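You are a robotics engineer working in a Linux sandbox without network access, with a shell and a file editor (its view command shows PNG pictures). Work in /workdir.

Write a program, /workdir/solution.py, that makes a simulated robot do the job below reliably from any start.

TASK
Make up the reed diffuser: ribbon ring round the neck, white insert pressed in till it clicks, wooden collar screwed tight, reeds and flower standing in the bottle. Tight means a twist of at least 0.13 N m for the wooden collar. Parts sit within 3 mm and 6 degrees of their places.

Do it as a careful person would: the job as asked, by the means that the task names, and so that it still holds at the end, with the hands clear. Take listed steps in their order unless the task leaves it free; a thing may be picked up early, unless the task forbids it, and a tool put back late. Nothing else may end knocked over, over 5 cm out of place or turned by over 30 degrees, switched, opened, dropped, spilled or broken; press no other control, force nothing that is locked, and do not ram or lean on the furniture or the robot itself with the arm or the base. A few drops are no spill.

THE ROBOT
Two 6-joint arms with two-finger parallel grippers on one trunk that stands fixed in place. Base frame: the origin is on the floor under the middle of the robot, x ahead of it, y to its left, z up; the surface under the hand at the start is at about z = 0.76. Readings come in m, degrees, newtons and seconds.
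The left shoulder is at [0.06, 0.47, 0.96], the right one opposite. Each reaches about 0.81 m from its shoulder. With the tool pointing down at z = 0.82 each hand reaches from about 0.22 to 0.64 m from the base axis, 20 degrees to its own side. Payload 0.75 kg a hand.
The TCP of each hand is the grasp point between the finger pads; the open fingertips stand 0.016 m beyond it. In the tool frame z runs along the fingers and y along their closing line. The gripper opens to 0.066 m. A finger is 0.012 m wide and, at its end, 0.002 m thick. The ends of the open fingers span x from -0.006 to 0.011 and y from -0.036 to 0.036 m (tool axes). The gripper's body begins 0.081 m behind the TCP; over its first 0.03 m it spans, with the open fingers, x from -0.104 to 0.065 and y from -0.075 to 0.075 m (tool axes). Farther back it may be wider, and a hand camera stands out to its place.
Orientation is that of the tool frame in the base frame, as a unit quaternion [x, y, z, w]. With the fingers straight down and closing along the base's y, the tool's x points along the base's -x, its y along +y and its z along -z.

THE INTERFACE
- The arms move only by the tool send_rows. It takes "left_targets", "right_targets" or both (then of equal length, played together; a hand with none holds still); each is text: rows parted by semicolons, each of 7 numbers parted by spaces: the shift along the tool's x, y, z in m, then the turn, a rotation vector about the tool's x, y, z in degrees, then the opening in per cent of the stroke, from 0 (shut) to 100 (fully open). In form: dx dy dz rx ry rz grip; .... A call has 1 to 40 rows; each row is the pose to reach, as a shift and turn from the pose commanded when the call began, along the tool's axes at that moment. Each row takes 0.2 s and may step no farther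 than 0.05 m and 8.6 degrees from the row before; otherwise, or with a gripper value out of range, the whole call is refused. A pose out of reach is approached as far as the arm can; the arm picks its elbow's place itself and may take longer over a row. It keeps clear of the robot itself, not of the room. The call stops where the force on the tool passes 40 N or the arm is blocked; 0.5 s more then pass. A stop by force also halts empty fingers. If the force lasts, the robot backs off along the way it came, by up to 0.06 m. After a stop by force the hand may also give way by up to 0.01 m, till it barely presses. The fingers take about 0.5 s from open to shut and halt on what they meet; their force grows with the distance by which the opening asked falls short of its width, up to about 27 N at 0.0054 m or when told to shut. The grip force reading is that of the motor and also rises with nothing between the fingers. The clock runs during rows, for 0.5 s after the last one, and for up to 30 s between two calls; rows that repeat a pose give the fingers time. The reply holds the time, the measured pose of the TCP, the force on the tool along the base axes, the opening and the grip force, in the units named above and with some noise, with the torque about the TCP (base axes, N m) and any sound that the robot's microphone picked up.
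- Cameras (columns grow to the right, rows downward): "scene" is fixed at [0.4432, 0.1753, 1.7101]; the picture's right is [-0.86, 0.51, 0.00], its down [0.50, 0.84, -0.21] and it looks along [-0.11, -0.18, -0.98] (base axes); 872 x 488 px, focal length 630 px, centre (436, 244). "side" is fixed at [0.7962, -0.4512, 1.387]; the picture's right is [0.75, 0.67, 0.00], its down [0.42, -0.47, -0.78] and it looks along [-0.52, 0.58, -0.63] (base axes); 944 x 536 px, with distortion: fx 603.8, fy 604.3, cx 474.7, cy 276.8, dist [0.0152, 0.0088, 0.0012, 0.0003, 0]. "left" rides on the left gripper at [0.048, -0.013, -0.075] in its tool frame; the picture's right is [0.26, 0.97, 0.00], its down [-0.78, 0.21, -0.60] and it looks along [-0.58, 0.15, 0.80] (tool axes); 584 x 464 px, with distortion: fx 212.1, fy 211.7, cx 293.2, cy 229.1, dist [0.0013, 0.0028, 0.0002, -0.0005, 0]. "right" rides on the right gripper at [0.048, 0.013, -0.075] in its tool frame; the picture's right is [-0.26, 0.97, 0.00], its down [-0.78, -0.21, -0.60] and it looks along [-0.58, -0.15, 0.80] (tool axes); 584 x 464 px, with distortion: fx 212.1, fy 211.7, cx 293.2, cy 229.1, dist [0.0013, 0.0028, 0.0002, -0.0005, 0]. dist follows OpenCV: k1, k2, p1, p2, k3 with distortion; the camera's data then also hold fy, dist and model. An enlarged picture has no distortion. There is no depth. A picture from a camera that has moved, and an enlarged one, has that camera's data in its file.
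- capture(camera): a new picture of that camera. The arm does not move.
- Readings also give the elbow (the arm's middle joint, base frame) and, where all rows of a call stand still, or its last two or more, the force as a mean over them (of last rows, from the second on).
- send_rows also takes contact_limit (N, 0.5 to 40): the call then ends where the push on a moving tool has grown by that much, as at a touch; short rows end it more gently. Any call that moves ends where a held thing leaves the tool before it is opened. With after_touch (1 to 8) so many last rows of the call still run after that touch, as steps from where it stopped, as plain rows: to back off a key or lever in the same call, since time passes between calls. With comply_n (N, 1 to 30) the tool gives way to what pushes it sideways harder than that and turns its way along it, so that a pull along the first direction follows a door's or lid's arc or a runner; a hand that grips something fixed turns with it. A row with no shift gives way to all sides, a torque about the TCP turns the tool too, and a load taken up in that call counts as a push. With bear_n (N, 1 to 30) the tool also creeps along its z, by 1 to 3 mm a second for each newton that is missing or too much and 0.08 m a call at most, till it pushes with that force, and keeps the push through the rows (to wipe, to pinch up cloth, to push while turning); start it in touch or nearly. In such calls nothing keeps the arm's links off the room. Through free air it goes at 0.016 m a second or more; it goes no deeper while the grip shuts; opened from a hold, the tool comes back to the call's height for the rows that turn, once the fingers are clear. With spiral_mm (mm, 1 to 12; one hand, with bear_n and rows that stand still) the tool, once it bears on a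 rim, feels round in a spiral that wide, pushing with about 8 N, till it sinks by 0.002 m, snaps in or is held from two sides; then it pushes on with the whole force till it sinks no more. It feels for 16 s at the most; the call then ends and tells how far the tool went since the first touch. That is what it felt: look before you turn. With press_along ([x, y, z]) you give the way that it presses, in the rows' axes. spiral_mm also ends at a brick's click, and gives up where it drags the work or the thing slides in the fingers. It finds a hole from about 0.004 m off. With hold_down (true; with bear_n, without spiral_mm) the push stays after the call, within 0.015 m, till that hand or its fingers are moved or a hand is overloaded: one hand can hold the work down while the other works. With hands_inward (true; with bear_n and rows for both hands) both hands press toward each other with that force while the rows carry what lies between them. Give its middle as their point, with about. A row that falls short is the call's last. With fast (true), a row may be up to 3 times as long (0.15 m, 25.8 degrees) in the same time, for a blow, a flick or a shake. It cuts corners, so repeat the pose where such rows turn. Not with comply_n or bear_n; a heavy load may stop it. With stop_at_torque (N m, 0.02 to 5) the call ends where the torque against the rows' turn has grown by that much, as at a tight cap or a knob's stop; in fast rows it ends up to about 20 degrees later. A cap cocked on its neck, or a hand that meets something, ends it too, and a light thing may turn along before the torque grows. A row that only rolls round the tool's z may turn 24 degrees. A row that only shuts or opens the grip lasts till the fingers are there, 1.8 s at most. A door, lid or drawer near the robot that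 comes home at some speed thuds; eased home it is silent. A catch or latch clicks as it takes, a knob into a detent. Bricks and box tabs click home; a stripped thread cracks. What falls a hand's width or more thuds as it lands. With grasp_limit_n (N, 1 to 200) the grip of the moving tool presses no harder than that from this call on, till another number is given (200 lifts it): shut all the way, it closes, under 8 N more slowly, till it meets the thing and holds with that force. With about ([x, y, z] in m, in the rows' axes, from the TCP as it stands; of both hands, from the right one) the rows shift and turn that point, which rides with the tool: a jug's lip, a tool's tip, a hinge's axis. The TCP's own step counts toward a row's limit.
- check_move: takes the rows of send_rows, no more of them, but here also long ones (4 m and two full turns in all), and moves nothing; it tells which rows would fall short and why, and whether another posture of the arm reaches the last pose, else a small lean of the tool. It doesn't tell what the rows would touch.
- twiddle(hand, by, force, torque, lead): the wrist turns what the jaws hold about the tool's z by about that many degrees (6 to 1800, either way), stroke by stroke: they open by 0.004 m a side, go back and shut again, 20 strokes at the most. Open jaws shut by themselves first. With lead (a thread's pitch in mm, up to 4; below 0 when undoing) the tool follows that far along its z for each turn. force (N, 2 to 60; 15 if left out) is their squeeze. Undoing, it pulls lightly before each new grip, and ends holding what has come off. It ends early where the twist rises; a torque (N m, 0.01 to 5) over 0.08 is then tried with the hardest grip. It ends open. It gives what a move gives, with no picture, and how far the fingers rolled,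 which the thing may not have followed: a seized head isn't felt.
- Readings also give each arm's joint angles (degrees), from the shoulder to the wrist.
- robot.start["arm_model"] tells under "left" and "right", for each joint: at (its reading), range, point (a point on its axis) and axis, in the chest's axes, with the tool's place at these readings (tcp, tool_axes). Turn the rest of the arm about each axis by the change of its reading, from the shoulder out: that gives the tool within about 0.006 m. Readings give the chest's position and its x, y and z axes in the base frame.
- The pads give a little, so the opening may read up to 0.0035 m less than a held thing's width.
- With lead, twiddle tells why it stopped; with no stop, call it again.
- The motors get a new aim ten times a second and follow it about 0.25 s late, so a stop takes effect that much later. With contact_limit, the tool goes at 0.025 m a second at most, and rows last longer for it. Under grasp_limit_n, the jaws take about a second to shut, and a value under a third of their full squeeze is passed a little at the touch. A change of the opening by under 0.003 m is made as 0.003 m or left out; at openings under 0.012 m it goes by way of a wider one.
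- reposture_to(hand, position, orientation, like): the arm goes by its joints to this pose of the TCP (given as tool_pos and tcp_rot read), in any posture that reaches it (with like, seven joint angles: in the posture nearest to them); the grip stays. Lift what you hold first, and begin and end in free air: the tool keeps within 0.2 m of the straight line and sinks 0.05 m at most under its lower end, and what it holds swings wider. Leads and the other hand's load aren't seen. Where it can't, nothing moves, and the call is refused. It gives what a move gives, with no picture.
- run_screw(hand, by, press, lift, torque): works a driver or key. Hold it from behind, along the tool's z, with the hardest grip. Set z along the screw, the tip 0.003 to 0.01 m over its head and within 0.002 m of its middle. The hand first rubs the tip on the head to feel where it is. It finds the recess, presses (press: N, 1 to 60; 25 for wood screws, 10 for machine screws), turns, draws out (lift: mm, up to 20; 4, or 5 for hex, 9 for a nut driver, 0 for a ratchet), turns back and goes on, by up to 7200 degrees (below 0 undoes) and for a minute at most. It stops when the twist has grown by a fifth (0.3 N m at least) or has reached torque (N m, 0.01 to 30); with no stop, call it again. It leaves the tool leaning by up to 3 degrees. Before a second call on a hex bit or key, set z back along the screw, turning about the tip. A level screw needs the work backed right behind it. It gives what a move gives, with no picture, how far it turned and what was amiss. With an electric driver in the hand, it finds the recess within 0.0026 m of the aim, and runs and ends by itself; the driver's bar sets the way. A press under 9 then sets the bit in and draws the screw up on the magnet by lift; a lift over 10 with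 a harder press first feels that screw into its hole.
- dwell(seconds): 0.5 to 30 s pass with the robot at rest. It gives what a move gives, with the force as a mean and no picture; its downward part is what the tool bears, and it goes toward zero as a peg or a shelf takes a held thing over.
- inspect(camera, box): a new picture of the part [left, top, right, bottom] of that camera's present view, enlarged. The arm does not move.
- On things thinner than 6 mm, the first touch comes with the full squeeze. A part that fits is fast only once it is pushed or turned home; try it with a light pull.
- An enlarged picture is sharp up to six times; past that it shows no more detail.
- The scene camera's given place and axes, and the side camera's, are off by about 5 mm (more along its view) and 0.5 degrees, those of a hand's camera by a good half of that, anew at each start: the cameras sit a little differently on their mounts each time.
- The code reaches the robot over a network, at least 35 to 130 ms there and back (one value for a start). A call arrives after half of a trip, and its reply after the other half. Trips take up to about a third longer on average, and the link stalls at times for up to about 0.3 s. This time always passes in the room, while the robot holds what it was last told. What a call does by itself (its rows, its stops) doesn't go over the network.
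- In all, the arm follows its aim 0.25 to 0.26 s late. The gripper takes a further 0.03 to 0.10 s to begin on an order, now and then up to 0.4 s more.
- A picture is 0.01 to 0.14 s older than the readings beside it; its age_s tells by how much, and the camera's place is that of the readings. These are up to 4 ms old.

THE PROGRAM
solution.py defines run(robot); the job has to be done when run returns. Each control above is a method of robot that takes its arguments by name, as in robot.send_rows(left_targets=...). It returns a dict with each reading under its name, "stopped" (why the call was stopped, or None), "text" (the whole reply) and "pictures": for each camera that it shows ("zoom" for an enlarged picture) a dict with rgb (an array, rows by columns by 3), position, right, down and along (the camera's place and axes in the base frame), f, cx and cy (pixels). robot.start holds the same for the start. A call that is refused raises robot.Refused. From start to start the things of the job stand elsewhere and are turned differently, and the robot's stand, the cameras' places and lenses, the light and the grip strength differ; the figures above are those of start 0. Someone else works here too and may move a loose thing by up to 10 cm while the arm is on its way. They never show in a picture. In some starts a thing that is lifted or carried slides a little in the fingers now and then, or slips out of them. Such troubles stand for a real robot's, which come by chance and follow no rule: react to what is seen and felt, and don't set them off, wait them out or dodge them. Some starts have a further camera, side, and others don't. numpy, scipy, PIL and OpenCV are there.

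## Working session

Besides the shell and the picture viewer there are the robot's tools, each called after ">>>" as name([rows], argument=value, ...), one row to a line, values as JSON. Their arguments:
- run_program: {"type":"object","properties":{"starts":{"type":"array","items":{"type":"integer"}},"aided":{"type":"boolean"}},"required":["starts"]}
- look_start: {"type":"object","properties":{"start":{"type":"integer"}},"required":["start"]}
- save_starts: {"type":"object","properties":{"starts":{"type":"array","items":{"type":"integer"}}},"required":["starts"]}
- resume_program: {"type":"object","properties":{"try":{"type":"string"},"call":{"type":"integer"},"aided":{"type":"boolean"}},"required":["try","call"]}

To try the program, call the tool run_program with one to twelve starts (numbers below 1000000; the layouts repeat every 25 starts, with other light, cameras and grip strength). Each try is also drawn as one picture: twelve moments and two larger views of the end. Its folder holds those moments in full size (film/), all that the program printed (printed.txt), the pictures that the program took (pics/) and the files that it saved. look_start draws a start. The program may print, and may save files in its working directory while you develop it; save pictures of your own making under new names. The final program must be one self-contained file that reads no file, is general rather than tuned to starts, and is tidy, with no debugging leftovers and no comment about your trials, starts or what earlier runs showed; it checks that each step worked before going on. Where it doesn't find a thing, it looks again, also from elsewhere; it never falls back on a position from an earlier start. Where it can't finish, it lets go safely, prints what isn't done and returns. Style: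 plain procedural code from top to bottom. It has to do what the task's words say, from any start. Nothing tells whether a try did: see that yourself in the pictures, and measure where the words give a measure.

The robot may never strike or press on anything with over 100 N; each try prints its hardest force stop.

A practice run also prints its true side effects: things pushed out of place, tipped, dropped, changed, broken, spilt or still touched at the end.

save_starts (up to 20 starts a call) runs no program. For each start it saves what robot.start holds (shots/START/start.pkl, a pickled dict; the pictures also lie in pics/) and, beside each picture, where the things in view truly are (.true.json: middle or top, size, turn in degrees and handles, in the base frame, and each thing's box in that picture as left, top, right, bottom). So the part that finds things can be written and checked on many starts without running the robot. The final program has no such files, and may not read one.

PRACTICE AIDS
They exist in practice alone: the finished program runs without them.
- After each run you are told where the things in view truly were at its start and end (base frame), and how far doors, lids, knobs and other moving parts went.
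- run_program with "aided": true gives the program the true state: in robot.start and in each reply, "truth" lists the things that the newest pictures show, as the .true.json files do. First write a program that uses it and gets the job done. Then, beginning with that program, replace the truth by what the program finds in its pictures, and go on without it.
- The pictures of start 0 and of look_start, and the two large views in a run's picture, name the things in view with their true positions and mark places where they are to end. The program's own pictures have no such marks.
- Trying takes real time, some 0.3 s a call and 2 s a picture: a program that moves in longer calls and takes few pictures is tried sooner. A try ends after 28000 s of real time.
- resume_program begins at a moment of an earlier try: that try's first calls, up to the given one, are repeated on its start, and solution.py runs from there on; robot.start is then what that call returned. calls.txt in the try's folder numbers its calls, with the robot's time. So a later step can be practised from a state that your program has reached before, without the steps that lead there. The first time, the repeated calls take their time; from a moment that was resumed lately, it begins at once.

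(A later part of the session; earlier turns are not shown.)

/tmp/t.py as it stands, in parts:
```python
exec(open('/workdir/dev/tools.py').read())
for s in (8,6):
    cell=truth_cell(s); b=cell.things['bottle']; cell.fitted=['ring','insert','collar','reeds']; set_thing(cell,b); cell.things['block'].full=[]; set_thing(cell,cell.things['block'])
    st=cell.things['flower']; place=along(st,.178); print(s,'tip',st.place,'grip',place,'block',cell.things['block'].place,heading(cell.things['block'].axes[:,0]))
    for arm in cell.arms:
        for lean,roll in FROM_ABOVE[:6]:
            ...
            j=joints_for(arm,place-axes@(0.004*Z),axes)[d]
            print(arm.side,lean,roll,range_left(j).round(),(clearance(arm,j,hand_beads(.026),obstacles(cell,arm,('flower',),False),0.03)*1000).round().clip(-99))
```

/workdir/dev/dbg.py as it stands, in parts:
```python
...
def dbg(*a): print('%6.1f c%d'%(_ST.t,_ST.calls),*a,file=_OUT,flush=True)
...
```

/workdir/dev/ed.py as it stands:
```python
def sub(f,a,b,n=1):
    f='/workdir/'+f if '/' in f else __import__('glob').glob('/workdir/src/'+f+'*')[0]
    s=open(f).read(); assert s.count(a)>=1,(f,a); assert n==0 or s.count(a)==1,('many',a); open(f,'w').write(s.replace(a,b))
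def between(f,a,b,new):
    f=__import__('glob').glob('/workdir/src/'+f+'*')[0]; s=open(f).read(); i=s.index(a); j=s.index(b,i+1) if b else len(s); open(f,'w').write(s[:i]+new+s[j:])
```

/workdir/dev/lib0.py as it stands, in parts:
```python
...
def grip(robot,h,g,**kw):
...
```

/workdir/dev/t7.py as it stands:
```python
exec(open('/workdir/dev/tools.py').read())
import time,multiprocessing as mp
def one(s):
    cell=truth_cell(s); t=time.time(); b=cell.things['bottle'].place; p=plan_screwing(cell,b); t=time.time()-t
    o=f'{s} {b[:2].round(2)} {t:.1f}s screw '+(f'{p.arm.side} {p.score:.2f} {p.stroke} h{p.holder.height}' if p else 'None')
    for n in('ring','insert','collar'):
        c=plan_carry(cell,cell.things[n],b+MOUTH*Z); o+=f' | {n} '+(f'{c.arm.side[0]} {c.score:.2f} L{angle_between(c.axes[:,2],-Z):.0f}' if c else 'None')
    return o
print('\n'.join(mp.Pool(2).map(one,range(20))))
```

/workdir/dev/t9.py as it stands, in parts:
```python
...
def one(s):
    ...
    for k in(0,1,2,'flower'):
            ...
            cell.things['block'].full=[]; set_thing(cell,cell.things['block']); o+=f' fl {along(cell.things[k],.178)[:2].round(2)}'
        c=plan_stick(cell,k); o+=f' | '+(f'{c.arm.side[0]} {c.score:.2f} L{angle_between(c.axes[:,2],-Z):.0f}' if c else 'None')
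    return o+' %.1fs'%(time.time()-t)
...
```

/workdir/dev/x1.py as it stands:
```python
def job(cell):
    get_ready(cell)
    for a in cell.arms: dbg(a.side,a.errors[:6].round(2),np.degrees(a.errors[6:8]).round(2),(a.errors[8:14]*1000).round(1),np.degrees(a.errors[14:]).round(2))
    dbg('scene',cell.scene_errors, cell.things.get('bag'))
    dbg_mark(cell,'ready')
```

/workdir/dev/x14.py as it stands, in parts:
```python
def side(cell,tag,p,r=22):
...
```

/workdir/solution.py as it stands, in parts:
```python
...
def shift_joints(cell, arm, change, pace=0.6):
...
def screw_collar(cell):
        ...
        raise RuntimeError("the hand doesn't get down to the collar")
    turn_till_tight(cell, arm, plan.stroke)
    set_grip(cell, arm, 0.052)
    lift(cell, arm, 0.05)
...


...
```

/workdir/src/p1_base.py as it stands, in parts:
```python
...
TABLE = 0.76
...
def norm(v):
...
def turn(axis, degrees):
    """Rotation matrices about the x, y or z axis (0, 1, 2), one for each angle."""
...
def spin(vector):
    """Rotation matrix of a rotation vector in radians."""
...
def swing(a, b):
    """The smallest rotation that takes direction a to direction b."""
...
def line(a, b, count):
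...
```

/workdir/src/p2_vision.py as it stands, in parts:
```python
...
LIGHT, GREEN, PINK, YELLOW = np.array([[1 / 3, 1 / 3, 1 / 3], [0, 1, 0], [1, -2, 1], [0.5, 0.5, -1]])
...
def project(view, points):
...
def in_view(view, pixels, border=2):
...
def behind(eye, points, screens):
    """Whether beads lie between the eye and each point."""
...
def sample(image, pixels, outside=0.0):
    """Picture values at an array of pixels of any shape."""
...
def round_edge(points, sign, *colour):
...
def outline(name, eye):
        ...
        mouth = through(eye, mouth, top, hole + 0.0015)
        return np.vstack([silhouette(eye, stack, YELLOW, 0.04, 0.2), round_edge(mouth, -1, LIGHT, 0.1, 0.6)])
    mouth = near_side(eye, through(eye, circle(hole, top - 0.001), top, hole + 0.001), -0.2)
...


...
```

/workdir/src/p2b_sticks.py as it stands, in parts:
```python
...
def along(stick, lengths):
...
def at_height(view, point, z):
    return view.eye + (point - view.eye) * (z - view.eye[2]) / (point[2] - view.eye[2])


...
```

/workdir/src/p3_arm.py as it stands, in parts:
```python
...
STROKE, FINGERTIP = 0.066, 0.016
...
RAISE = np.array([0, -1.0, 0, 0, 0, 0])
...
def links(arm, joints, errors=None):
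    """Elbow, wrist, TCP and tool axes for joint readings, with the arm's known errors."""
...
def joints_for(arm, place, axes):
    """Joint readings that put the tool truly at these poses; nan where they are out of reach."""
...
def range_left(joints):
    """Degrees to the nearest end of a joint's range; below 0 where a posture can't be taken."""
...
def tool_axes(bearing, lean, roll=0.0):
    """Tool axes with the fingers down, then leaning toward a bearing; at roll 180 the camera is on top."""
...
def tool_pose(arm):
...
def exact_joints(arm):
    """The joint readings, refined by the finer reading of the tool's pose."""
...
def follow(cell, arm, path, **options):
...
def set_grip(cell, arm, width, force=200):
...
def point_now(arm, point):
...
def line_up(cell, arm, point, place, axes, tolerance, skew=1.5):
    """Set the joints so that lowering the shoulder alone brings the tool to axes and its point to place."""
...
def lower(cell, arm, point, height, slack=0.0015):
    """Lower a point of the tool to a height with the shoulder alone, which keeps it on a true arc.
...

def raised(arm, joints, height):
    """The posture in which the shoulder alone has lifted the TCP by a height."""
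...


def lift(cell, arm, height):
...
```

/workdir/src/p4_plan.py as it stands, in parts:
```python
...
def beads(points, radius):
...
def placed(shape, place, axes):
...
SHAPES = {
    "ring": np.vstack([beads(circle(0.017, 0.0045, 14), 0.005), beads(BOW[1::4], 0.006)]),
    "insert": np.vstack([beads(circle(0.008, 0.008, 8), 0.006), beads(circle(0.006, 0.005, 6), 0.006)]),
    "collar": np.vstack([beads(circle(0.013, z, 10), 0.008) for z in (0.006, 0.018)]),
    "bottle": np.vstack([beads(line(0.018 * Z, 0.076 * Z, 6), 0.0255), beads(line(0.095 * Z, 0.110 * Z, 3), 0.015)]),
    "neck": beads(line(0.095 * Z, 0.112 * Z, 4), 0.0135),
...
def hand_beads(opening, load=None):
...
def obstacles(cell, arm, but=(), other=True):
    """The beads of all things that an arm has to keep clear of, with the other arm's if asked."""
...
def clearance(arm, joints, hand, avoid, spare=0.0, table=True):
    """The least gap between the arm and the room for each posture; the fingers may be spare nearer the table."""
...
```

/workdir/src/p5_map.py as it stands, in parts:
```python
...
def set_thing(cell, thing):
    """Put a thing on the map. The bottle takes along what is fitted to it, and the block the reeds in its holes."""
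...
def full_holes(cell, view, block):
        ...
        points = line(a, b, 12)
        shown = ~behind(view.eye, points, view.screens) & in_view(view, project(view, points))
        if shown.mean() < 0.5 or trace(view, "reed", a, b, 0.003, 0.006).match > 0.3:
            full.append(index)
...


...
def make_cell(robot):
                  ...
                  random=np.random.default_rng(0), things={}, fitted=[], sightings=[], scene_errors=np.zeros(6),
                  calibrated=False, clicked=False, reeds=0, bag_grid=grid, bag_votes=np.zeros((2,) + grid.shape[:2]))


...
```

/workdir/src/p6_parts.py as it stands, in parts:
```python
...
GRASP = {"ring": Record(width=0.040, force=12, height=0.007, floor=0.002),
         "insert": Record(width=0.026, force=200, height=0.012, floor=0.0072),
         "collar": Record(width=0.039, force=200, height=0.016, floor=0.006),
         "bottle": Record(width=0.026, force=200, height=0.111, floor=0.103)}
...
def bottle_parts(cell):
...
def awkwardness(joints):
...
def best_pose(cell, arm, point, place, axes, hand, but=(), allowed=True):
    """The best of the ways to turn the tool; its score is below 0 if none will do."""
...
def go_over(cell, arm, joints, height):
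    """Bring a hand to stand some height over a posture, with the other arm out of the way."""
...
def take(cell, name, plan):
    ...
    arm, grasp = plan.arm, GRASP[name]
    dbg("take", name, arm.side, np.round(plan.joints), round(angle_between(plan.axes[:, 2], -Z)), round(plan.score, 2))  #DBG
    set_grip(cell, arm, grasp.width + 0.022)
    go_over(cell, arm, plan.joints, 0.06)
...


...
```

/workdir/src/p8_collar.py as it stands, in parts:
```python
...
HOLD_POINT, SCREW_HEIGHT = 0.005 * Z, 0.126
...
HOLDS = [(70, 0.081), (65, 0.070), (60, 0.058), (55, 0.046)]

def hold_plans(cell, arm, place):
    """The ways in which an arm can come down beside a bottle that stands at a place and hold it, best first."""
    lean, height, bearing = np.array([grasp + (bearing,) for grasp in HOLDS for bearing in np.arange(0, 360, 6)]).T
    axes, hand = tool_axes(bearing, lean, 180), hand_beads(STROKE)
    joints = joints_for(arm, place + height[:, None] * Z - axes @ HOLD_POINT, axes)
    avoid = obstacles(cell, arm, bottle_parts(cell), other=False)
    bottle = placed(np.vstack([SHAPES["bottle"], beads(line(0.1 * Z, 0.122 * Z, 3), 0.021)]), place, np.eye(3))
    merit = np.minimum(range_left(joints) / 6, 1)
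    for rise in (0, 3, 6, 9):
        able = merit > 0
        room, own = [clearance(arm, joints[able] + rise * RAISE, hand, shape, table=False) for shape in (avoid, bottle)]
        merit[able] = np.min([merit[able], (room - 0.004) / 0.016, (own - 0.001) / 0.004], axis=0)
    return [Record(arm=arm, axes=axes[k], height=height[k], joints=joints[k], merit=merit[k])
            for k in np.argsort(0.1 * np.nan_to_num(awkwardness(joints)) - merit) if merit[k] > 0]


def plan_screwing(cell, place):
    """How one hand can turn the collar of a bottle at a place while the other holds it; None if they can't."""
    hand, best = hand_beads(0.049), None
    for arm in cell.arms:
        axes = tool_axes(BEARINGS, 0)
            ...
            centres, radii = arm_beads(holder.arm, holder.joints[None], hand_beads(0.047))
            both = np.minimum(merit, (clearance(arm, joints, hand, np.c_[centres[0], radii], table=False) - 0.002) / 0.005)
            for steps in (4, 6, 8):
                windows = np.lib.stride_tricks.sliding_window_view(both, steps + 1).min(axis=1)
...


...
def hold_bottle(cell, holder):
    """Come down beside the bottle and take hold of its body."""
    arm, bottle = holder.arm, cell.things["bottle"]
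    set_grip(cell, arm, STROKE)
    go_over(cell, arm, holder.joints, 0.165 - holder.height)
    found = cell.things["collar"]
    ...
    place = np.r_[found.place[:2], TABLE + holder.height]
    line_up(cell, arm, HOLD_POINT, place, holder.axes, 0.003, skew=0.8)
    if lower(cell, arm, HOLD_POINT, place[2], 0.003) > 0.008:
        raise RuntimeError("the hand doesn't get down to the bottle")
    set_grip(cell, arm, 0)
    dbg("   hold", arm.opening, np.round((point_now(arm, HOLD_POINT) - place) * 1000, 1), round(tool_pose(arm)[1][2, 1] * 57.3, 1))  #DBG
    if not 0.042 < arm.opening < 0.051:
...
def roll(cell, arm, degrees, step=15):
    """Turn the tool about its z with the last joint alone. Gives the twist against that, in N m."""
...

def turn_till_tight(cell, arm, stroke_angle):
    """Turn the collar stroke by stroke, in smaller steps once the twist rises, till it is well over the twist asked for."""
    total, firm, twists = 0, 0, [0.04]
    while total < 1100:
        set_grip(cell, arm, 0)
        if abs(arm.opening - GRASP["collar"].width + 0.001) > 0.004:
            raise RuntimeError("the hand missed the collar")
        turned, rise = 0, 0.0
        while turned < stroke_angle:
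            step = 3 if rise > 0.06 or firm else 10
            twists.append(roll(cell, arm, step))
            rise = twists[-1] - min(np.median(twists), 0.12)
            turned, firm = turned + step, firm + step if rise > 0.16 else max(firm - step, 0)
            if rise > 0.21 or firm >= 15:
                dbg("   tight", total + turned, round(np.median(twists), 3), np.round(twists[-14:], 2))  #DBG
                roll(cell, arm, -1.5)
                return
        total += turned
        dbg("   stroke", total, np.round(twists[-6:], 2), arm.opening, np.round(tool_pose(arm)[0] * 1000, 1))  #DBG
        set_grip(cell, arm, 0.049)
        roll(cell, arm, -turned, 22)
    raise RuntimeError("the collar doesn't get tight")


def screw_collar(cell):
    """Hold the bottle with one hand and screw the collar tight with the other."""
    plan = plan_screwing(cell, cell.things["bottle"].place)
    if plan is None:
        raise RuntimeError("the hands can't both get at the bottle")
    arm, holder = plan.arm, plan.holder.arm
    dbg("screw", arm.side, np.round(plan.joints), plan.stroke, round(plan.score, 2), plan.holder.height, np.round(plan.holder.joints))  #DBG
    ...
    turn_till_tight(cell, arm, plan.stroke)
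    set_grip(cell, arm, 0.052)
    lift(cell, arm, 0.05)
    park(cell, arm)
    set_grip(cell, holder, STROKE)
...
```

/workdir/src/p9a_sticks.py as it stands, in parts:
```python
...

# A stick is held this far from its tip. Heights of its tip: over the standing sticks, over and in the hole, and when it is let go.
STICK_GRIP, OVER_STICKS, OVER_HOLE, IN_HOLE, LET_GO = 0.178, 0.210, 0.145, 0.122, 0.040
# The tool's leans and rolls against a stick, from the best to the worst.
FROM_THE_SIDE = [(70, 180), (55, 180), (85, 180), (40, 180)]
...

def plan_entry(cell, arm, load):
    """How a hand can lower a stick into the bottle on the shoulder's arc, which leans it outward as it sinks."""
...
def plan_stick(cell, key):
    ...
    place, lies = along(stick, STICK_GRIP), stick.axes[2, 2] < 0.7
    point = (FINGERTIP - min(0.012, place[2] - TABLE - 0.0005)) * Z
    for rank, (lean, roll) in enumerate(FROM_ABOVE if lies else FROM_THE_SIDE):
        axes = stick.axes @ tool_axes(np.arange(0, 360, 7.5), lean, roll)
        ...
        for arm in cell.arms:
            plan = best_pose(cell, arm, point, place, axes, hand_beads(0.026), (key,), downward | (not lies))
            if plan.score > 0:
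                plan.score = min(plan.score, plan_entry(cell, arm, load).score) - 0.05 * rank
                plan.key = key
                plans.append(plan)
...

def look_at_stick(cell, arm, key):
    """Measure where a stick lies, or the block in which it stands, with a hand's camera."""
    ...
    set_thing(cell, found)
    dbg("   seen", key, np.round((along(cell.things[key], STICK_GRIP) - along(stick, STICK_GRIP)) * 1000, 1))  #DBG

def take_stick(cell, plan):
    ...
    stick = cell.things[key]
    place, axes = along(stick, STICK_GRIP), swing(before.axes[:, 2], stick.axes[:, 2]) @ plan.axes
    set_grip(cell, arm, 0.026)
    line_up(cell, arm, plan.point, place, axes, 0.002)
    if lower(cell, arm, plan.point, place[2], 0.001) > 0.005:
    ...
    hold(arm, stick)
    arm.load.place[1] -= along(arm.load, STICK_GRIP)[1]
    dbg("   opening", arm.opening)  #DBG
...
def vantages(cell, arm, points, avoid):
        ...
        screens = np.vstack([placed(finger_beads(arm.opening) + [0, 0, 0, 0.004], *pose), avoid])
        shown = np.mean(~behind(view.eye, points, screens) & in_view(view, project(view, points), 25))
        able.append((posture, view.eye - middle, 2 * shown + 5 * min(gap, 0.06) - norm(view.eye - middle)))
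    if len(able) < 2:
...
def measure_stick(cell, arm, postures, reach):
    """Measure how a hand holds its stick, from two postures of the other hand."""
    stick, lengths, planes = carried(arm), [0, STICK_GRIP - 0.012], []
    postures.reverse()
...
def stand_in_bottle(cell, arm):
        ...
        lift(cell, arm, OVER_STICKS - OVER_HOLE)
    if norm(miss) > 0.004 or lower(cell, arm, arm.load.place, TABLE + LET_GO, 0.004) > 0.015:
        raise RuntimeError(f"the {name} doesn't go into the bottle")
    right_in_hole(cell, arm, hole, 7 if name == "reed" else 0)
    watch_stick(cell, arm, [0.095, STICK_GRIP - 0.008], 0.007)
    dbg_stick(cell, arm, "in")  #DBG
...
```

View /workdir/v/a.png

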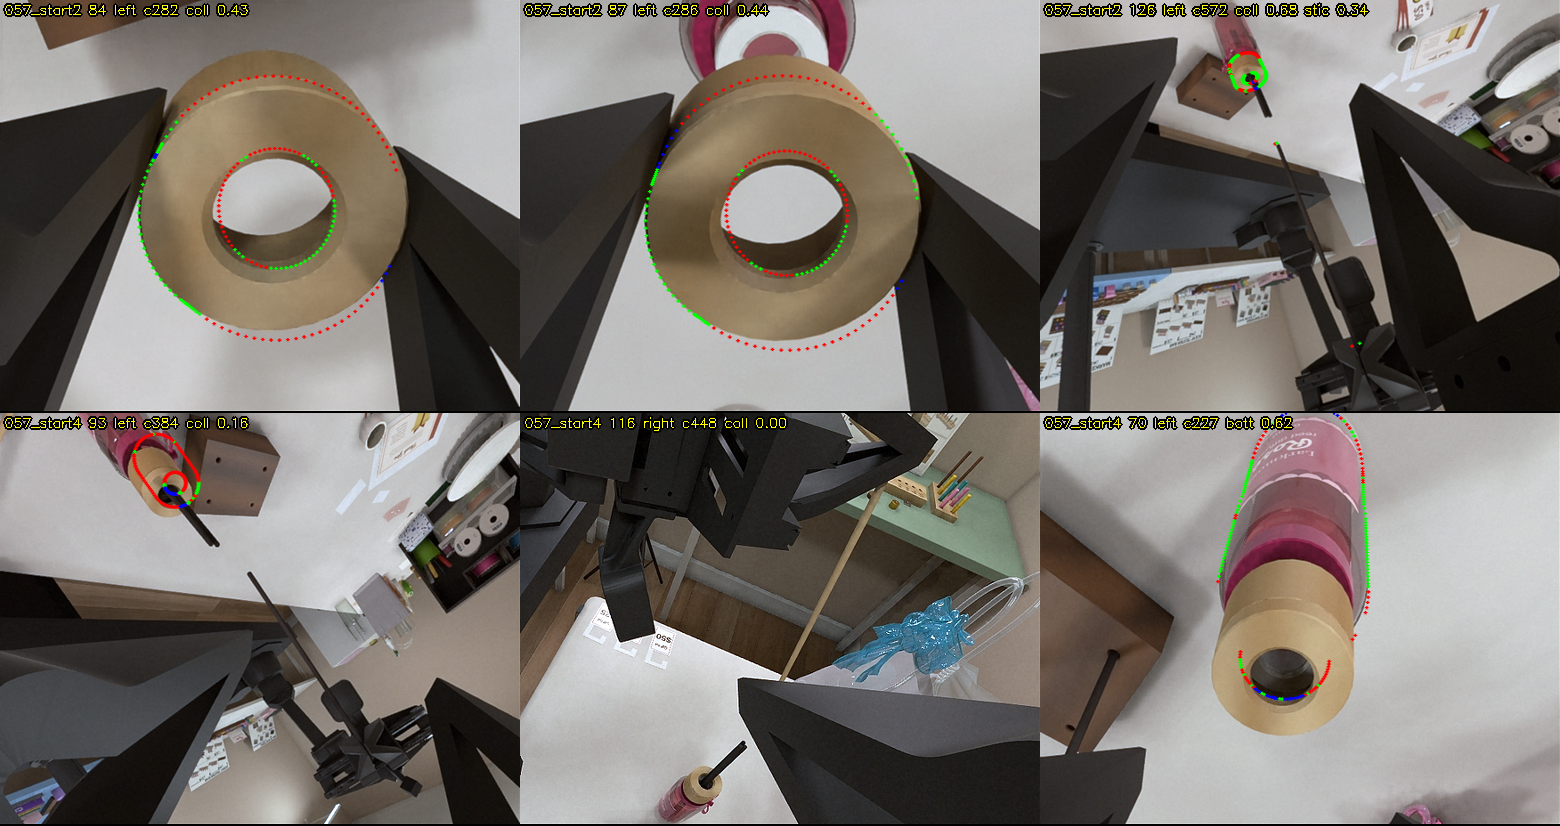

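```bash
cd /workdir && cat > /tmp/e3.py <<'EOF'
exec(open('/workdir/dev/ed.py').read())
sub('p2_','''round_edge(mouth, -1, LIGHT, 0.1, 0.6)])''','''round_edge(mouth, -1, LIGHT, 0.1, 0.6, True)])''')
sub('p2b','''    shown = ~behind(view.eye, points, view.screens) & in_view(view, project(view, points))
''','''    sides = sample(view.image, project(view, points[:, None] + np.outer([-0.012, -0.006, 0.006, 0.012], across))).mean(axis=2)
    shown = ~behind(view.eye, points, view.screens) & in_view(view, project(view, points))
    shown &= (np.median(sides, axis=1) > 0.25) | (name != "reed")
''')
sub('p9a','''        shown = np.mean(~behind(view.eye, points, screens) & in_view(view, project(view, points), 25))
''','''        far = at_height(view, points.T, TABLE)
        plain = ~behind(view.eye, 3 * points - 2 * view.eye, screens) & (far[:, 0] > 0.22) & (far[:, 2] < view.eye[2])
        shown = np.mean((~behind(view.eye, points, screens) & in_view(view, project(view, points), 25)) * (0.7 + 0.3 * plain))
''')
sub('p9a','''        far = at_height(view, points.T, TABLE)
        plain = ~behind(view.eye, 3 * points - 2 * view.eye, screens) & (far[:, 0] > 0.22) & (far[:, 2] < view.eye[2])
''','''        plain = ~behind(view.eye, 3 * points - 2 * view.eye, screens) & (at_height(view, points, TABLE)[:, 0] > 0.22)
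''')
sub('p2b','(z - view.eye[2]) / (point[2] - view.eye[2])','(z - view.eye[2]) / np.minimum(point[..., 2:] - view.eye[2], -1e-3)')
sub('p9a','''    point = (FINGERTIP - min(0.012, place[2] - TABLE - 0.0005)) * Z
''','''    point, opening = (FINGERTIP - min(0.012, place[2] - TABLE - 0.0005)) * Z, 0.015 if lies else 0.026
''')
sub('p9a','hand_beads(0.026), (key,)','hand_beads(opening), (key,)')
sub('p9a','plan.key = key','plan.key, plan.opening = key, opening')
sub('p9a','set_grip(cell, arm, 0.026)','set_grip(cell, arm, plan.opening)')
sub('p9a','plan.point, place, axes, 0.002)','plan.point, place, axes, 0.0015)')
sub('p3','''def raised(arm''','''def advance(cell, arm, point, place, axes):
    """Bring a point of the tool straight to a place, in short steps that each make up for the last one's miss."""
    for stop in list(line(point_now(arm, point), place, 7)[1:]) + [place]:
        change = joints_for(arm, stop - axes @ point, axes) - exact_joints(arm)
        if not np.all(np.abs(change) < 15):
            raise RuntimeError(f"the {arm.side} hand can't reach far enough")
        follow(cell, arm, list(line(arm.aim, arm.aim + change, 3)[1:]))
        dbg("   advance", np.round((point_now(arm, point) - stop) * 1000, 1))  #DBG


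def raised(arm''')
between('p8','def hold_plans','def plan_screwing','''def hold_plans(cell, arm, place):
    """The ways in which an arm can hold a bottle that stands at a place, best first.

    The hand comes down short of the bottle and goes in from the side, so that no finger lands on the ring's bow.
    """
    lean, height, bearing = np.array([grasp + (bearing,) for grasp in HOLDS for bearing in np.arange(0, 360, 6)]).T
    axes, hand, short = tool_axes(bearing, lean, 180), hand_beads(STROKE), 0.01 * Z - 0.04 * turn(2, bearing)[..., 0]
    joints, before = [joints_for(arm, place + height[:, None] * Z + shift - axes @ HOLD_POINT, axes) for shift in (0, short)]
    avoid = obstacles(cell, arm, bottle_parts(cell), other=False)
    bottle = placed(np.vstack([SHAPES["bottle"], beads(line(0.1 * Z, 0.122 * Z, 3), 0.021)]), place, np.eye(3))
    merit = np.minimum(np.minimum(range_left(joints), range_left(before)) / 6, 1)
    for postures in [joints] + [before + rise * RAISE for rise in (0, 3, 6, 9)]:
        able = merit > 0
        room, own = [clearance(arm, postures[able], hand, shape, table=False) for shape in (avoid, bottle)]
        merit[able] = np.min([merit[able], (room - 0.004) / 0.016, (own - 0.001) / 0.004], axis=0)
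    return [Record(arm=arm, axes=axes[k], height=height[k], joints=joints[k], before=before[k], short=short[k], merit=merit[k])
            for k in np.argsort(0.1 * np.nan_to_num(awkwardness(joints)) - merit) if merit[k] > 0]


''')
sub('p8','''            both = np.minimum(merit, (clearance(arm, joints, hand, np.c_[centres[0], radii], table=False) - 0.002) / 0.005)
''','''            gaps = clearance(arm, joints - 0.7 * RAISE, hand, np.c_[centres[0], radii], table=False)
            both = np.minimum(merit, (gaps - 0.001) / 0.006)
''')
sub('p8','''    go_over(cell, arm, holder.joints, 0.165 - holder.height)''','''    go_over(cell, arm, holder.before, 0.14 - holder.height)''')
between('p8','''    line_up(cell, arm, HOLD_POINT, place, holder.axes''','''    set_grip(cell, arm, 0)
    dbg("   hold"''','''    line_up(cell, arm, HOLD_POINT, place + holder.short, holder.axes, 0.003, skew=1.0)
    if lower(cell, arm, HOLD_POINT, (place + holder.short)[2], 0.003) > 0.008:
        raise RuntimeError("the hand doesn't get down to the bottle")
    advance(cell, arm, HOLD_POINT, place + 0.003 * Z, holder.axes)
''')
sub('p8','"""Come down beside the bottle and take hold of its body."""','"""Take hold of the bottle\'s body from the side."""')
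between('p8','def turn_till_tight','def screw_collar','''def turn_till_tight(cell, arm, stroke_angle):
    """Turn the collar stroke by stroke, till the twist rises well over what is asked for, and does so again in a new grip."""
    twists, stalled = [0.04] * 3, False
    for _ in range(1200 // stroke_angle):
        set_grip(cell, arm, 0)
        if abs(arm.opening - GRASP["collar"].width + 0.001) > 0.004:
            raise RuntimeError("the hand missed the collar")
        turned, firm, rise = 0, 0, twists[-1] - 0.04
        while turned < stroke_angle:
            step = 3 if rise > 0.06 or firm else 10
            twists.append(roll(cell, arm, step))
            rise = twists[-1] - min(np.median(twists), 0.12)
            turned, firm = turned + step, firm + step if rise > 0.16 else max(firm - step, 0)
            if rise > 0.21 or firm >= 15:
                break
        cell.screwed += turned
        dbg("   stroke", cell.screwed, np.round(twists[-6:], 2), arm.opening, np.round(tool_pose(arm)[0] * 1000, 1))  #DBG
        stalled, again = rise > 0.21 or firm >= 15, stalled and turned <= 30
        if stalled:
            roll(cell, arm, -1.5)
        if stalled and again:
            if cell.screwed < 500:
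                raise RuntimeError("the collar sticks before it is down")
            return
        set_grip(cell, arm, 0.049)
        roll(cell, arm, 1.5 * stalled - turned, 22)
    raise RuntimeError("the collar doesn't get tight")


''')
sub('p8','''    set_grip(cell, arm, 0.052)
    lift(cell, arm, 0.05)
''','''    set_thing(cell, Record(name="bottle", place=np.r_[tool_pose(arm)[0][:2], TABLE], axes=np.eye(3)))
    set_grip(cell, arm, 0.052)
    lift(cell, arm, 0.05)
''')
sub('p5','clicked=False, ','clicked=False, screwed=0, ')
EOF
python /tmp/e3.py && python dev/t7.py | cut -c1-60 && python dev/t9.py | sed -E 's/blk.* fl / fl /' | awk '$0 ~ /None|[lr] (0|1\.[0-6])/'
```

```text
0 [0.44 0.08] 0.2s screw left 0.63 60 h0.07 | ring None | in
1 [ 0.37 -0.04] 0.3s screw right 0.56 60 h0.07 | ring r 1.97
2 [0.44 0.08] 0.3s screw left 0.92 60 h0.07 | ring l 1.99 L0
3 [0.41 0.05] 0.2s screw left 0.90 60 h0.07 | ring r 1.37 L1
4 [0.49 0.09] 0.2s screw left 0.58 60 h0.07 | ring l 1.97 L0
5 [0.39 0.06] 0.2s screw left 0.67 60 h0.07 | ring r 1.79 L2
6 [0.38 0.12] 0.2s screw left 0.68 60 h0.07 | ring l 2.00 L0
7 [ 0.44 -0.08] 0.2s screw right 0.88 60 h0.07 | ring None |
8 [0.28 0.02] 0.5s screw right 0.57 60 h0.07 | ring l 1.98 L
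9 [0.32 0.11] 0.1s screw left 0.49 60 h0.07 | ring None | in
10 [ 0.48 -0.01] 0.0s screw None | ring l 1.82 L20 | insert 
11 [0.44 0.06] 0.1s screw None | ring l 1.97 L0 | insert l 1
12 [0.36 0.03] 0.4s screw right 0.77 60 h0.07 | ring r 1.81 
13 [0.36 0.05] 0.2s screw left 0.65 60 h0.07 | ring r 1.73 L
14 [0.46 0.03] 0.0s screw None | ring l 1.04 L20 | insert l 
15 [0.37 0.12] 0.2s screw left 0.20 60 h0.081 | ring l 1.96 
16 [0.32 0.1 ] 0.1s screw left 0.36 90 h0.081 | ring l 1.87 
17 [0.27 0.05] 0.4s screw right 1.00 60 h0.07 | ring l 1.98 
18 [ 0.54 -0.04] 0.0s screw None | ring None | insert None |
19 [ 0.52 -0.04] 0.0s screw None | ring None | insert None |
5 [0.39 0.06]  fl [0.3  0.08] | l 1.62 L10 1.9s
6 [0.38 0.12]  fl [0.51 0.01] | l 1.48 L25 1.2s
8 [0.28 0.02]  fl [ 0.26 -0.14] | None 1.4s
```

```bash
cd /workdir && python - <<'EOF'
exec(open('/workdir/dev/ed.py').read())
sub('p8','joints - 0.7 * RAISE','joints - 0.4 * RAISE')
sub('p8','''    turn_till_tight(cell, arm, plan.stroke)
''','''    shift_joints(cell, arm, 0.7 * RAISE)  # Too little to lift the hand, but it keeps it from sinking.
    turn_till_tight(cell, arm, plan.stroke)
''')
EOF
sed -i 's/hand_beads(.026)/hand_beads(.015)/; s/for s in (8,6)/for s in (8,)/; s/for arm in cell.arms/for arm in cell.arms[1:]/' /tmp/t.py; python /tmp/t.py | cut -c1-170; ./build.sh x32 runs/057_start7/cell_s7_310.pkl; grep -n "_CELL:" solution.py | head -2
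```

```text
8 tip [ 0.3811 -0.2611  0.7617] grip [ 0.2557 -0.1357  0.7772] block [ 0.323 -0.089  0.76 ] -90.0
right 90 180 [-14. -12.  -1.  10.  21.  31.  35.  30.  25.] [-99. -99.   0.  -1.  -2.  -4.  -6.  -9. -12.]
right 90 0 [-14. -12.  -1.  10.  21.  31.  35.  30.  25.] [-99. -99.  -0.  -2.  -4.  -5.  -8. -10. -12.]
right 80 180 [-3. -2.  6. 15. 24. 34. 34. 29. 24.] [-26. -13.  -1.   1.  -0.  -2.  -3.  -7. -11.]
right 80 0 [-3. -2.  6. 15. 24. 34. 34. 29. 24.] [-26. -13.  -1.   0.  -2.  -3.  -4.  -8. -12.]
right 105 180 [-1. -2.  3. 12. 22. 31. 34. 30. 25.] [-11.  -3.  -2.  -4.  -6.  -9. -12. -15. -17.]
right 105 0 [-1. -2.  3. 12. 22. 31. 34. 30. 25.] [-12.  -6.  -3.  -5.  -7. -10. -14. -17. -19.]
2347:    if _CELL: cell=_pk.loads(zlib.decompress(base64.b64decode(_CELL))); cell.robot=robot
```

```bash
cd /workdir && cat > /tmp/e4.py <<'EOF'
exec(open('/workdir/dev/ed.py').read())
between('p9a','# A stick is held this far',"# The tool's leans and rolls against",'''# Heights of a stick's tip over the standing sticks, over the hole and in it, and of the fingers when they let go.
OVER_STICKS, OVER_HOLE, IN_HOLE, LET_GO = 0.210, 0.145, 0.122, 0.218
# How far from its tip a stick is held, from the best to the worst.
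STICK_GRIPS = (0.178, 0.184, 0.160, 0.140, 0.120)
''')
between('p9a','def plan_entry','def look_at_stick','''def gripped_at(load):
    return -load.place @ load.axes[:, 2]


def plan_entry(cell, arm, load):
    """How a hand can lower a stick into the bottle on the shoulder's arc, which leans it outward as it sinks."""
    hole = along(cell.things["bottle"], IN_HOLE)
    descent = RAISE * np.degrees((IN_HOLE + gripped_at(load) - LET_GO) / norm(hole - arm.shoulder))
    axes = turn(2, np.arange(0, 360, 7.5)) @ turn(1, 180) @ swing(load.axes[:, 2], -Z)
    waist = np.nan_to_num(joints_for(arm, hole - axes @ load.place, axes)[:, 0]) * arm.mirror[0]
    axes = spin(np.radians(4) * turn(2, waist)[..., 1]) @ axes
    joints = joints_for(arm, hole - axes @ load.place, axes)
    plan = best_pose(cell, arm, 0 * Z, *links(arm, joints - descent)[2:], hand_beads(STROKE), ("reeds",))
    if plan.score > 0:
        plan.joints = plan.joints + descent
        plan.axes = links(arm, plan.joints)[3]
        plan.up = plan.axes @ load.axes[:, 2]
    return plan


def plan_stick(cell, key):
    """The best hand and way to take a stick, from the side if it stands and from above if it lies; None if there is none."""
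    stick, plans = cell.things[key], []
    lies = stick.axes[2, 2] < 0.7
    for order, length in enumerate(STICK_GRIPS if lies else STICK_GRIPS[:1]):
        place, opening = along(stick, length), 0.015 if lies else 0.026
        point = (FINGERTIP - min(0.012, place[2] - TABLE - 0.0005)) * Z
        for rank, (lean, roll) in enumerate(FROM_ABOVE if lies else FROM_THE_SIDE):
            axes = stick.axes @ tool_axes(np.arange(0, 360, 7.5), lean, roll)
            downward = (axes[:, 2, 2] < 0) & (np.abs(axes[:, 2, 1]) < (0.5 if stick.name == "flower" else 0.14))
            load = Record(place=point - length * stick.axes[:, 2] @ axes[0], axes=axes[0].T @ stick.axes)
            for arm in cell.arms:
                plan = best_pose(cell, arm, point, place, axes, hand_beads(opening), (key,), downward | (not lies))
                if plan.score > 0:
                    plan.score = min(plan.score, plan_entry(cell, arm, load).score) - 0.05 * rank - 0.1 * order
                    plan.key, plan.length, plan.opening = key, length, opening
                    plans.append(plan)
        if any(plan.score > 1.3 for plan in plans):
            break
    return max((plan for plan in plans if plan.score > 0), key=lambda plan: plan.score, default=None)


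''')
sub('p9a','along(cell.things[key], STICK_GRIP) - along(stick, STICK_GRIP)','along(cell.things[key], 0.178) - along(stick, 0.178)')
sub('p9a','place, axes = along(stick, STICK_GRIP), swing','place, axes = along(stick, plan.length), swing')
sub('p9a','along(arm.load, STICK_GRIP)[1]','along(arm.load, plan.length)[1]')
sub('p9a','[0, STICK_GRIP - 0.012]','[0, gripped_at(arm.load) - 0.012]')
sub('p9a','TABLE + LET_GO, 0.004)','TABLE + LET_GO - gripped_at(arm.load), 0.004)')
sub('p9a','[0.095, STICK_GRIP - 0.008]','gripped_at(arm.load) - np.array([0.083, 0.008])')
sub('p9a','round(plan.score, 2))  #DBG\n    set_grip(cell, arm, STROKE)','round(plan.score, 2), plan.length)  #DBG\n    set_grip(cell, arm, STROKE)')
EOF
python /tmp/e4.py; grep -n "STICK_GRIP\b" src/*.py; sed -i 's/ L{angle_between(c.axes\[:,2\],-Z):.0f}/ L{angle_between(c.axes[:,2],-Z):.0f} {c.length}/' dev/t9.py; python dev/t9.py | sed -E 's/blk.* fl / fl /' | awk '$0 ~ /None|[lr] (0|1\.[0-6])/'; ./build.sh x32
```

```text
5 [0.39 0.06]  fl [0.3  0.08] | l 1.62 L10 0.178 2.1s
6 [0.38 0.12]  fl [0.51 0.01] | l 1.48 L25 0.178 1.7s
8 [0.28 0.02]  fl [ 0.26 -0.14] | r 0.96 L9 0.12 1.8s
```

>>> run_program(starts=[7,4,0,8], aided=true)

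```text
start 7: the program ran to its end; ended at 1050 s after 759 calls; force stops 0; side effects: rd flower is still touched; picture: runs/058_start7/film.png
truly, at the start (base frame, m): diffuser bottle middle [0.44, -0.081, 0.819], turned -111.0 degrees; ribbon ring middle [0.294, 0.225, 0.765], turned 154.0 degrees; reed middle [0.285, -0.007, 0.859], turned -103.0 degrees; reed middle [0.268, -0.08, 0.859], turned -103.0 degrees; reed middle [0.336, -0.019, 0.859], turned -103.0 degrees; wood flower middle [0.51, -0.207, 0.771], turned -88.0 degrees; neck insert middle [0.274, 0.059, 0.766], turned 124.0 degrees; wooden collar middle [0.381, 0.054, 0.772], turned 3.0 degrees; fern gift bow middle [0.603, 0.191, 0.986], turned -88.0 degrees; reed block middle [0.302, -0.05, 0.777], turned -103.0 degrees; fern gift bag front handle middle [0.621, 0.195, 1.003], turned -88.0 degrees; clear cap middle [0.65, 0.159, 0.934], turned -86.0 degrees; fern gift bag back handle middle [0.667, 0.2, 1.009], turned -90.0 degrees; 50 dollar hang tag middle [0.353, 0.287, 0.76], turned -177.0 degrees; 35 dollar hang tag middle [0.295, 0.287, 0.76], turned 180.0 degrees; bottle cap middle [0.644, 0.233, 0.914], turned -83.0 degrees
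truly, at the end (base frame, m): diffuser bottle middle [0.439, -0.084, 0.819], turned -110.0 degrees; ribbon ring middle [0.44, -0.081, 0.856], turned 171.0 degrees; reed middle [0.441, -0.086, 0.866], turned -38.0 degrees; reed middle [0.439, -0.082, 0.866], turned -141.0 degrees; reed middle [0.444, -0.082, 0.866], turned -16.0 degrees; wood flower middle [0.415, -0.086, 1.103], turned 43.0 degrees; neck insert middle [0.439, -0.084, 0.874], turned 125.0 degrees; wooden collar middle [0.439, -0.084, 0.875], turned -34.0 degrees; fern gift bow middle [0.603, 0.191, 0.986], turned -88.0 degrees; fern gift bag front handle middle [0.621, 0.195, 1.003], turned -88.0 degrees; fern gift bag back handle middle [0.667, 0.2, 1.009], turned -90.0 degrees; tulle frill middle [0.688, 0.18, 0.975]; bottle cap middle [0.644, 0.233, 0.914], turned -83.0 degrees; tulle frill middle [0.689, 0.212, 0.971]; fern gift bag middle [0.636, 0.201, 0.861]; packed bath pouf middle [0.596, 0.217, 0.815], turned -86.0 degrees
Trouble: no hand can bring the ring to the bottle.
Trouble: no hand can bring the ring to the bottle.
Trouble: the flower has slipped in the fingers.
Trouble: the flower isn't where it was.
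Trouble: the flower isn't where it was.
Trouble: the flower has slipped in the fingers.
Trouble: the flower has slipped in the fingers.

  File "solution.py", line 2243, in persist
    dbg_trouble(cell)  #DBG
    ~~~~~~~~~~~^^^^^^
  File "solution.py", line 2342, in dbg_trouble
    if _ST.troubles>=7: raise SystemError('too many troubles')
                        ^^^^^^^^^^^^^^^^^^^^^^^^^^^^^^^^^^^^^^
SystemError: too many troubles

start 4: the program ran to its end; ended at 1404 s after 1268 calls; force stops 0; side effects: none; picture: runs/058_start4/film.png
truly, at the start (base frame, m): diffuser bottle middle [0.489, 0.086, 0.819], turned -109.0 degrees; ribbon ring middle [0.327, 0.234, 0.764], turned 123.0 degrees; reed middle [0.443, -0.045, 0.859], turned -70.0 degrees; reed middle [0.468, -0.116, 0.859], turned -70.0 degrees; reed middle [0.492, -0.028, 0.859], turned -70.0 degrees; wood flower middle [0.346, 0.141, 0.771], turned -101.0 degrees; neck insert middle [0.348, -0.01, 0.766], turned -133.0 degrees; wooden collar middle [0.359, -0.124, 0.772], turned 9.0 degrees; reed block middle [0.48, -0.072, 0.777], turned -70.0 degrees; fern gift bow middle [0.653, 0.241, 0.986], turned -88.0 degrees; 25 dollar hang tag middle [0.288, 0.337, 0.76], turned 177.0 degrees; 35 dollar hang tag middle [0.345, 0.337, 0.76], turned 180.0 degrees; fern gift bag front handle middle [0.671, 0.245, 1.003], turned -88.0 degrees; 50 dollar hang tag middle [0.402, 0.337, 0.76], turned -177.0 degrees; fern gift bag back handle middle [0.717, 0.25, 1.009], turned -90.0 degrees; tape roll middle [0.661, -0.28, 0.769], turned -90.0 degrees
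truly, at the end (base frame, m): diffuser bottle middle [0.504, 0.05, 0.819], turned -72.0 degrees; ribbon ring middle [0.507, 0.048, 0.856], turned 60.0 degrees; reed middle [0.509, 0.051, 0.866], turned 56.0 degrees; reed middle [0.501, 0.054, 0.867], turned -133.0 degrees; reed middle [0.499, 0.049, 0.866], turned -82.0 degrees; wood flower middle [0.508, 0.047, 0.89], turned 127.0 degrees; neck insert middle [0.504, 0.05, 0.874], turned -117.0 degrees; wooden collar middle [0.504, 0.05, 0.875], turned 12.0 degrees; 35 dollar hang tag middle [0.345, 0.337, 0.76], turned 180.0 degrees; 25 dollar hang tag middle [0.288, 0.337, 0.76], turned 177.0 degrees; 50 dollar hang tag middle [0.402, 0.337, 0.76], turned -177.0 degrees; fern gift bow middle [0.653, 0.241, 0.986], turned -88.0 degrees; fern gift bag front handle middle [0.671, 0.245, 1.003], turned -88.0 degrees; tape backing middle [0.574, -0.386, 0.76], its own corners [[0.61, -0.366, 0.76], [0.536, -0.37, 0.76], [0.538, -0.406, 0.76], [0.613, -0.402, 0.76]], 100% lying open
Trouble: the insert doesn't find the bore.
Trouble: the insert doesn't find the bore.
Trouble: the left hand can't reach far enough.
Trouble: the bottle isn't where it was.
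end 1403.7 1268

start 0: the program ran to its end; ended at 822 s after 618 calls; force stops 0; side effects: none; picture: runs/058_start0/film.png
truly, at the start (base frame, m): diffuser bottle middle [0.439, 0.083, 0.819], turned -46.0 degrees; ribbon ring middle [0.516, -0.139, 0.764], turned -17.0 degrees; reed middle [0.389, -0.047, 0.859], turned -90.0 degrees; reed middle [0.389, -0.123, 0.859], turned -90.0 degrees; reed middle [0.441, -0.047, 0.859], turned -90.0 degrees; wood flower middle [0.302, -0.114, 0.765], turned 39.0 degrees; neck insert middle [0.497, 0.21, 0.766], turned -7.0 degrees; wooden collar middle [0.338, 0.009, 0.772], turned 29.0 degrees; reed block middle [0.415, -0.085, 0.777], turned -90.0 degrees; 25 dollar hang tag middle [0.338, 0.287, 0.76], turned 177.0 degrees; 35 dollar hang tag middle [0.395, 0.287, 0.76], turned 180.0 degrees; 50 dollar hang tag middle [0.452, 0.287, 0.76], turned -177.0 degrees; fern gift bow middle [0.703, 0.191, 0.986], turned -88.0 degrees; fern gift bag front handle middle [0.721, 0.195, 1.003], turned -88.0 degrees; fern gift bag back handle middle [0.767, 0.2, 1.009], turned -90.0 degrees; bottle cap middle [0.744, 0.234, 0.914], turned -83.0 degrees
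truly, at the end (base frame, m): diffuser bottle middle [0.436, 0.082, 0.819], turned -50.0 degrees; ribbon ring middle [0.438, 0.08, 0.856], turned 62.0 degrees; reed middle [0.437, 0.082, 0.867], turned 146.0 degrees; reed middle [0.441, 0.08, 0.867], turned 105.0 degrees; reed middle [0.432, 0.084, 0.866], turned -141.0 degrees; wood flower middle [0.431, 0.083, 0.889], turned -146.0 degrees; neck insert middle [0.436, 0.082, 0.874], turned -45.0 degrees; wooden collar middle [0.436, 0.082, 0.875], turned -124.0 degrees; 25 dollar hang tag middle [0.338, 0.287, 0.76], turned 177.0 degrees; 35 dollar hang tag middle [0.395, 0.287, 0.76], turned 180.0 degrees; 50 dollar hang tag middle [0.452, 0.287, 0.76], turned -177.0 degrees
Trouble: the hand doesn't get down to the flower.
end 822.3 618

start 8: the program ran to its end; ended at 755 s after 641 calls; force stops 0; side effects: none; picture: runs/058_start8/film.png
truly, at the start (base frame, m): diffuser bottle middle [0.285, 0.021, 0.819], turned -60.0 degrees; ribbon ring middle [0.331, 0.162, 0.764], turned 166.0 degrees; reed middle [0.297, -0.051, 0.859], turned -90.0 degrees; reed middle [0.298, -0.127, 0.859], turned -90.0 degrees; reed middle [0.349, -0.051, 0.859], turned -90.0 degrees; wood flower middle [0.298, -0.178, 0.772], turned -135.0 degrees; neck insert middle [0.429, -0.13, 0.766], turned 127.0 degrees; wooden collar middle [0.425, 0.057, 0.772], turned -139.0 degrees; reed block middle [0.323, -0.089, 0.777], turned -90.0 degrees; fern gift bow middle [0.603, 0.191, 0.986], turned -88.0 degrees; fern gift bag front handle middle [0.621, 0.195, 1.003], turned -88.0 degrees; clear cap middle [0.65, 0.159, 0.934], turned -86.0 degrees; 50 dollar hang tag middle [0.353, 0.287, 0.76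], turned -177.0 degrees; 35 dollar hang tag middle [0.295, 0.287, 0.76], turned 180.0 degrees; fern gift bag back handle middle [0.667, 0.2, 1.009], turned -90.0 degrees; packed bath pouf middle [0.596, 0.217, 0.815], turned -86.0 degrees
truly, at the end (base frame, m): diffuser bottle middle [0.286, 0.023, 0.819], turned -56.0 degrees; ribbon ring middle [0.285, 0.026, 0.856], turned -161.0 degrees; reed middle [0.285, 0.023, 0.866], turned -111.0 degrees; reed middle [0.288, 0.026, 0.866], turned -114.0 degrees; reed middle [0.289, 0.021, 0.866], turned -117.0 degrees; wood flower middle [0.298, -0.178, 0.772], turned -135.0 degrees; neck insert middle [0.286, 0.023, 0.874], turned 150.0 degrees; wooden collar middle [0.286, 0.023, 0.875], turned -157.0 degrees; 35 dollar hang tag middle [0.295, 0.287, 0.76], turned 180.0 degrees; 50 dollar hang tag middle [0.353, 0.287, 0.76], turned -177.0 degrees; tape backing middle [0.524, -0.436, 0.76], its own corners [[0.56, -0.416, 0.76], [0.486, -0.42, 0.76], [0.488, -0.456, 0.76], [0.563, -0.452, 0.76]], 100% lying open; 25 dollar hang tag middle [0.238, 0.287, 0.76], turned 177.0 degrees; fern gift bow middle [0.603, 0.191, 0.986], turned -88.0 degrees; fern gift bag front handle middle [0.621, 0.195, 1.003], turned -88.0 degrees
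Trouble: the bottle isn't where it was.
Trouble: no hand can bring the reed to the bottle.
Trouble: no hand can bring the reed to the bottle.
Trouble: no hand can bring the reed to the bottle.
Trouble: no hand can bring the reed to the bottle.
Trouble: no hand can bring the reed to the bottle.
Trouble: no hand can bring the reed to the bottle.

  File "solution.py", line 2243, in persist
    dbg_trouble(cell)  #DBG
    ~~~~~~~~~~~^^^^^^
  File "solution.py", line 2342, in dbg_trouble
    if _ST.troubles>=7: raise SystemError('too many troubles')
                        ^^^^^^^^^^^^^^^^^^^^^^^^^^^^^^^^^^^^^^
SystemError: too many troubles
```

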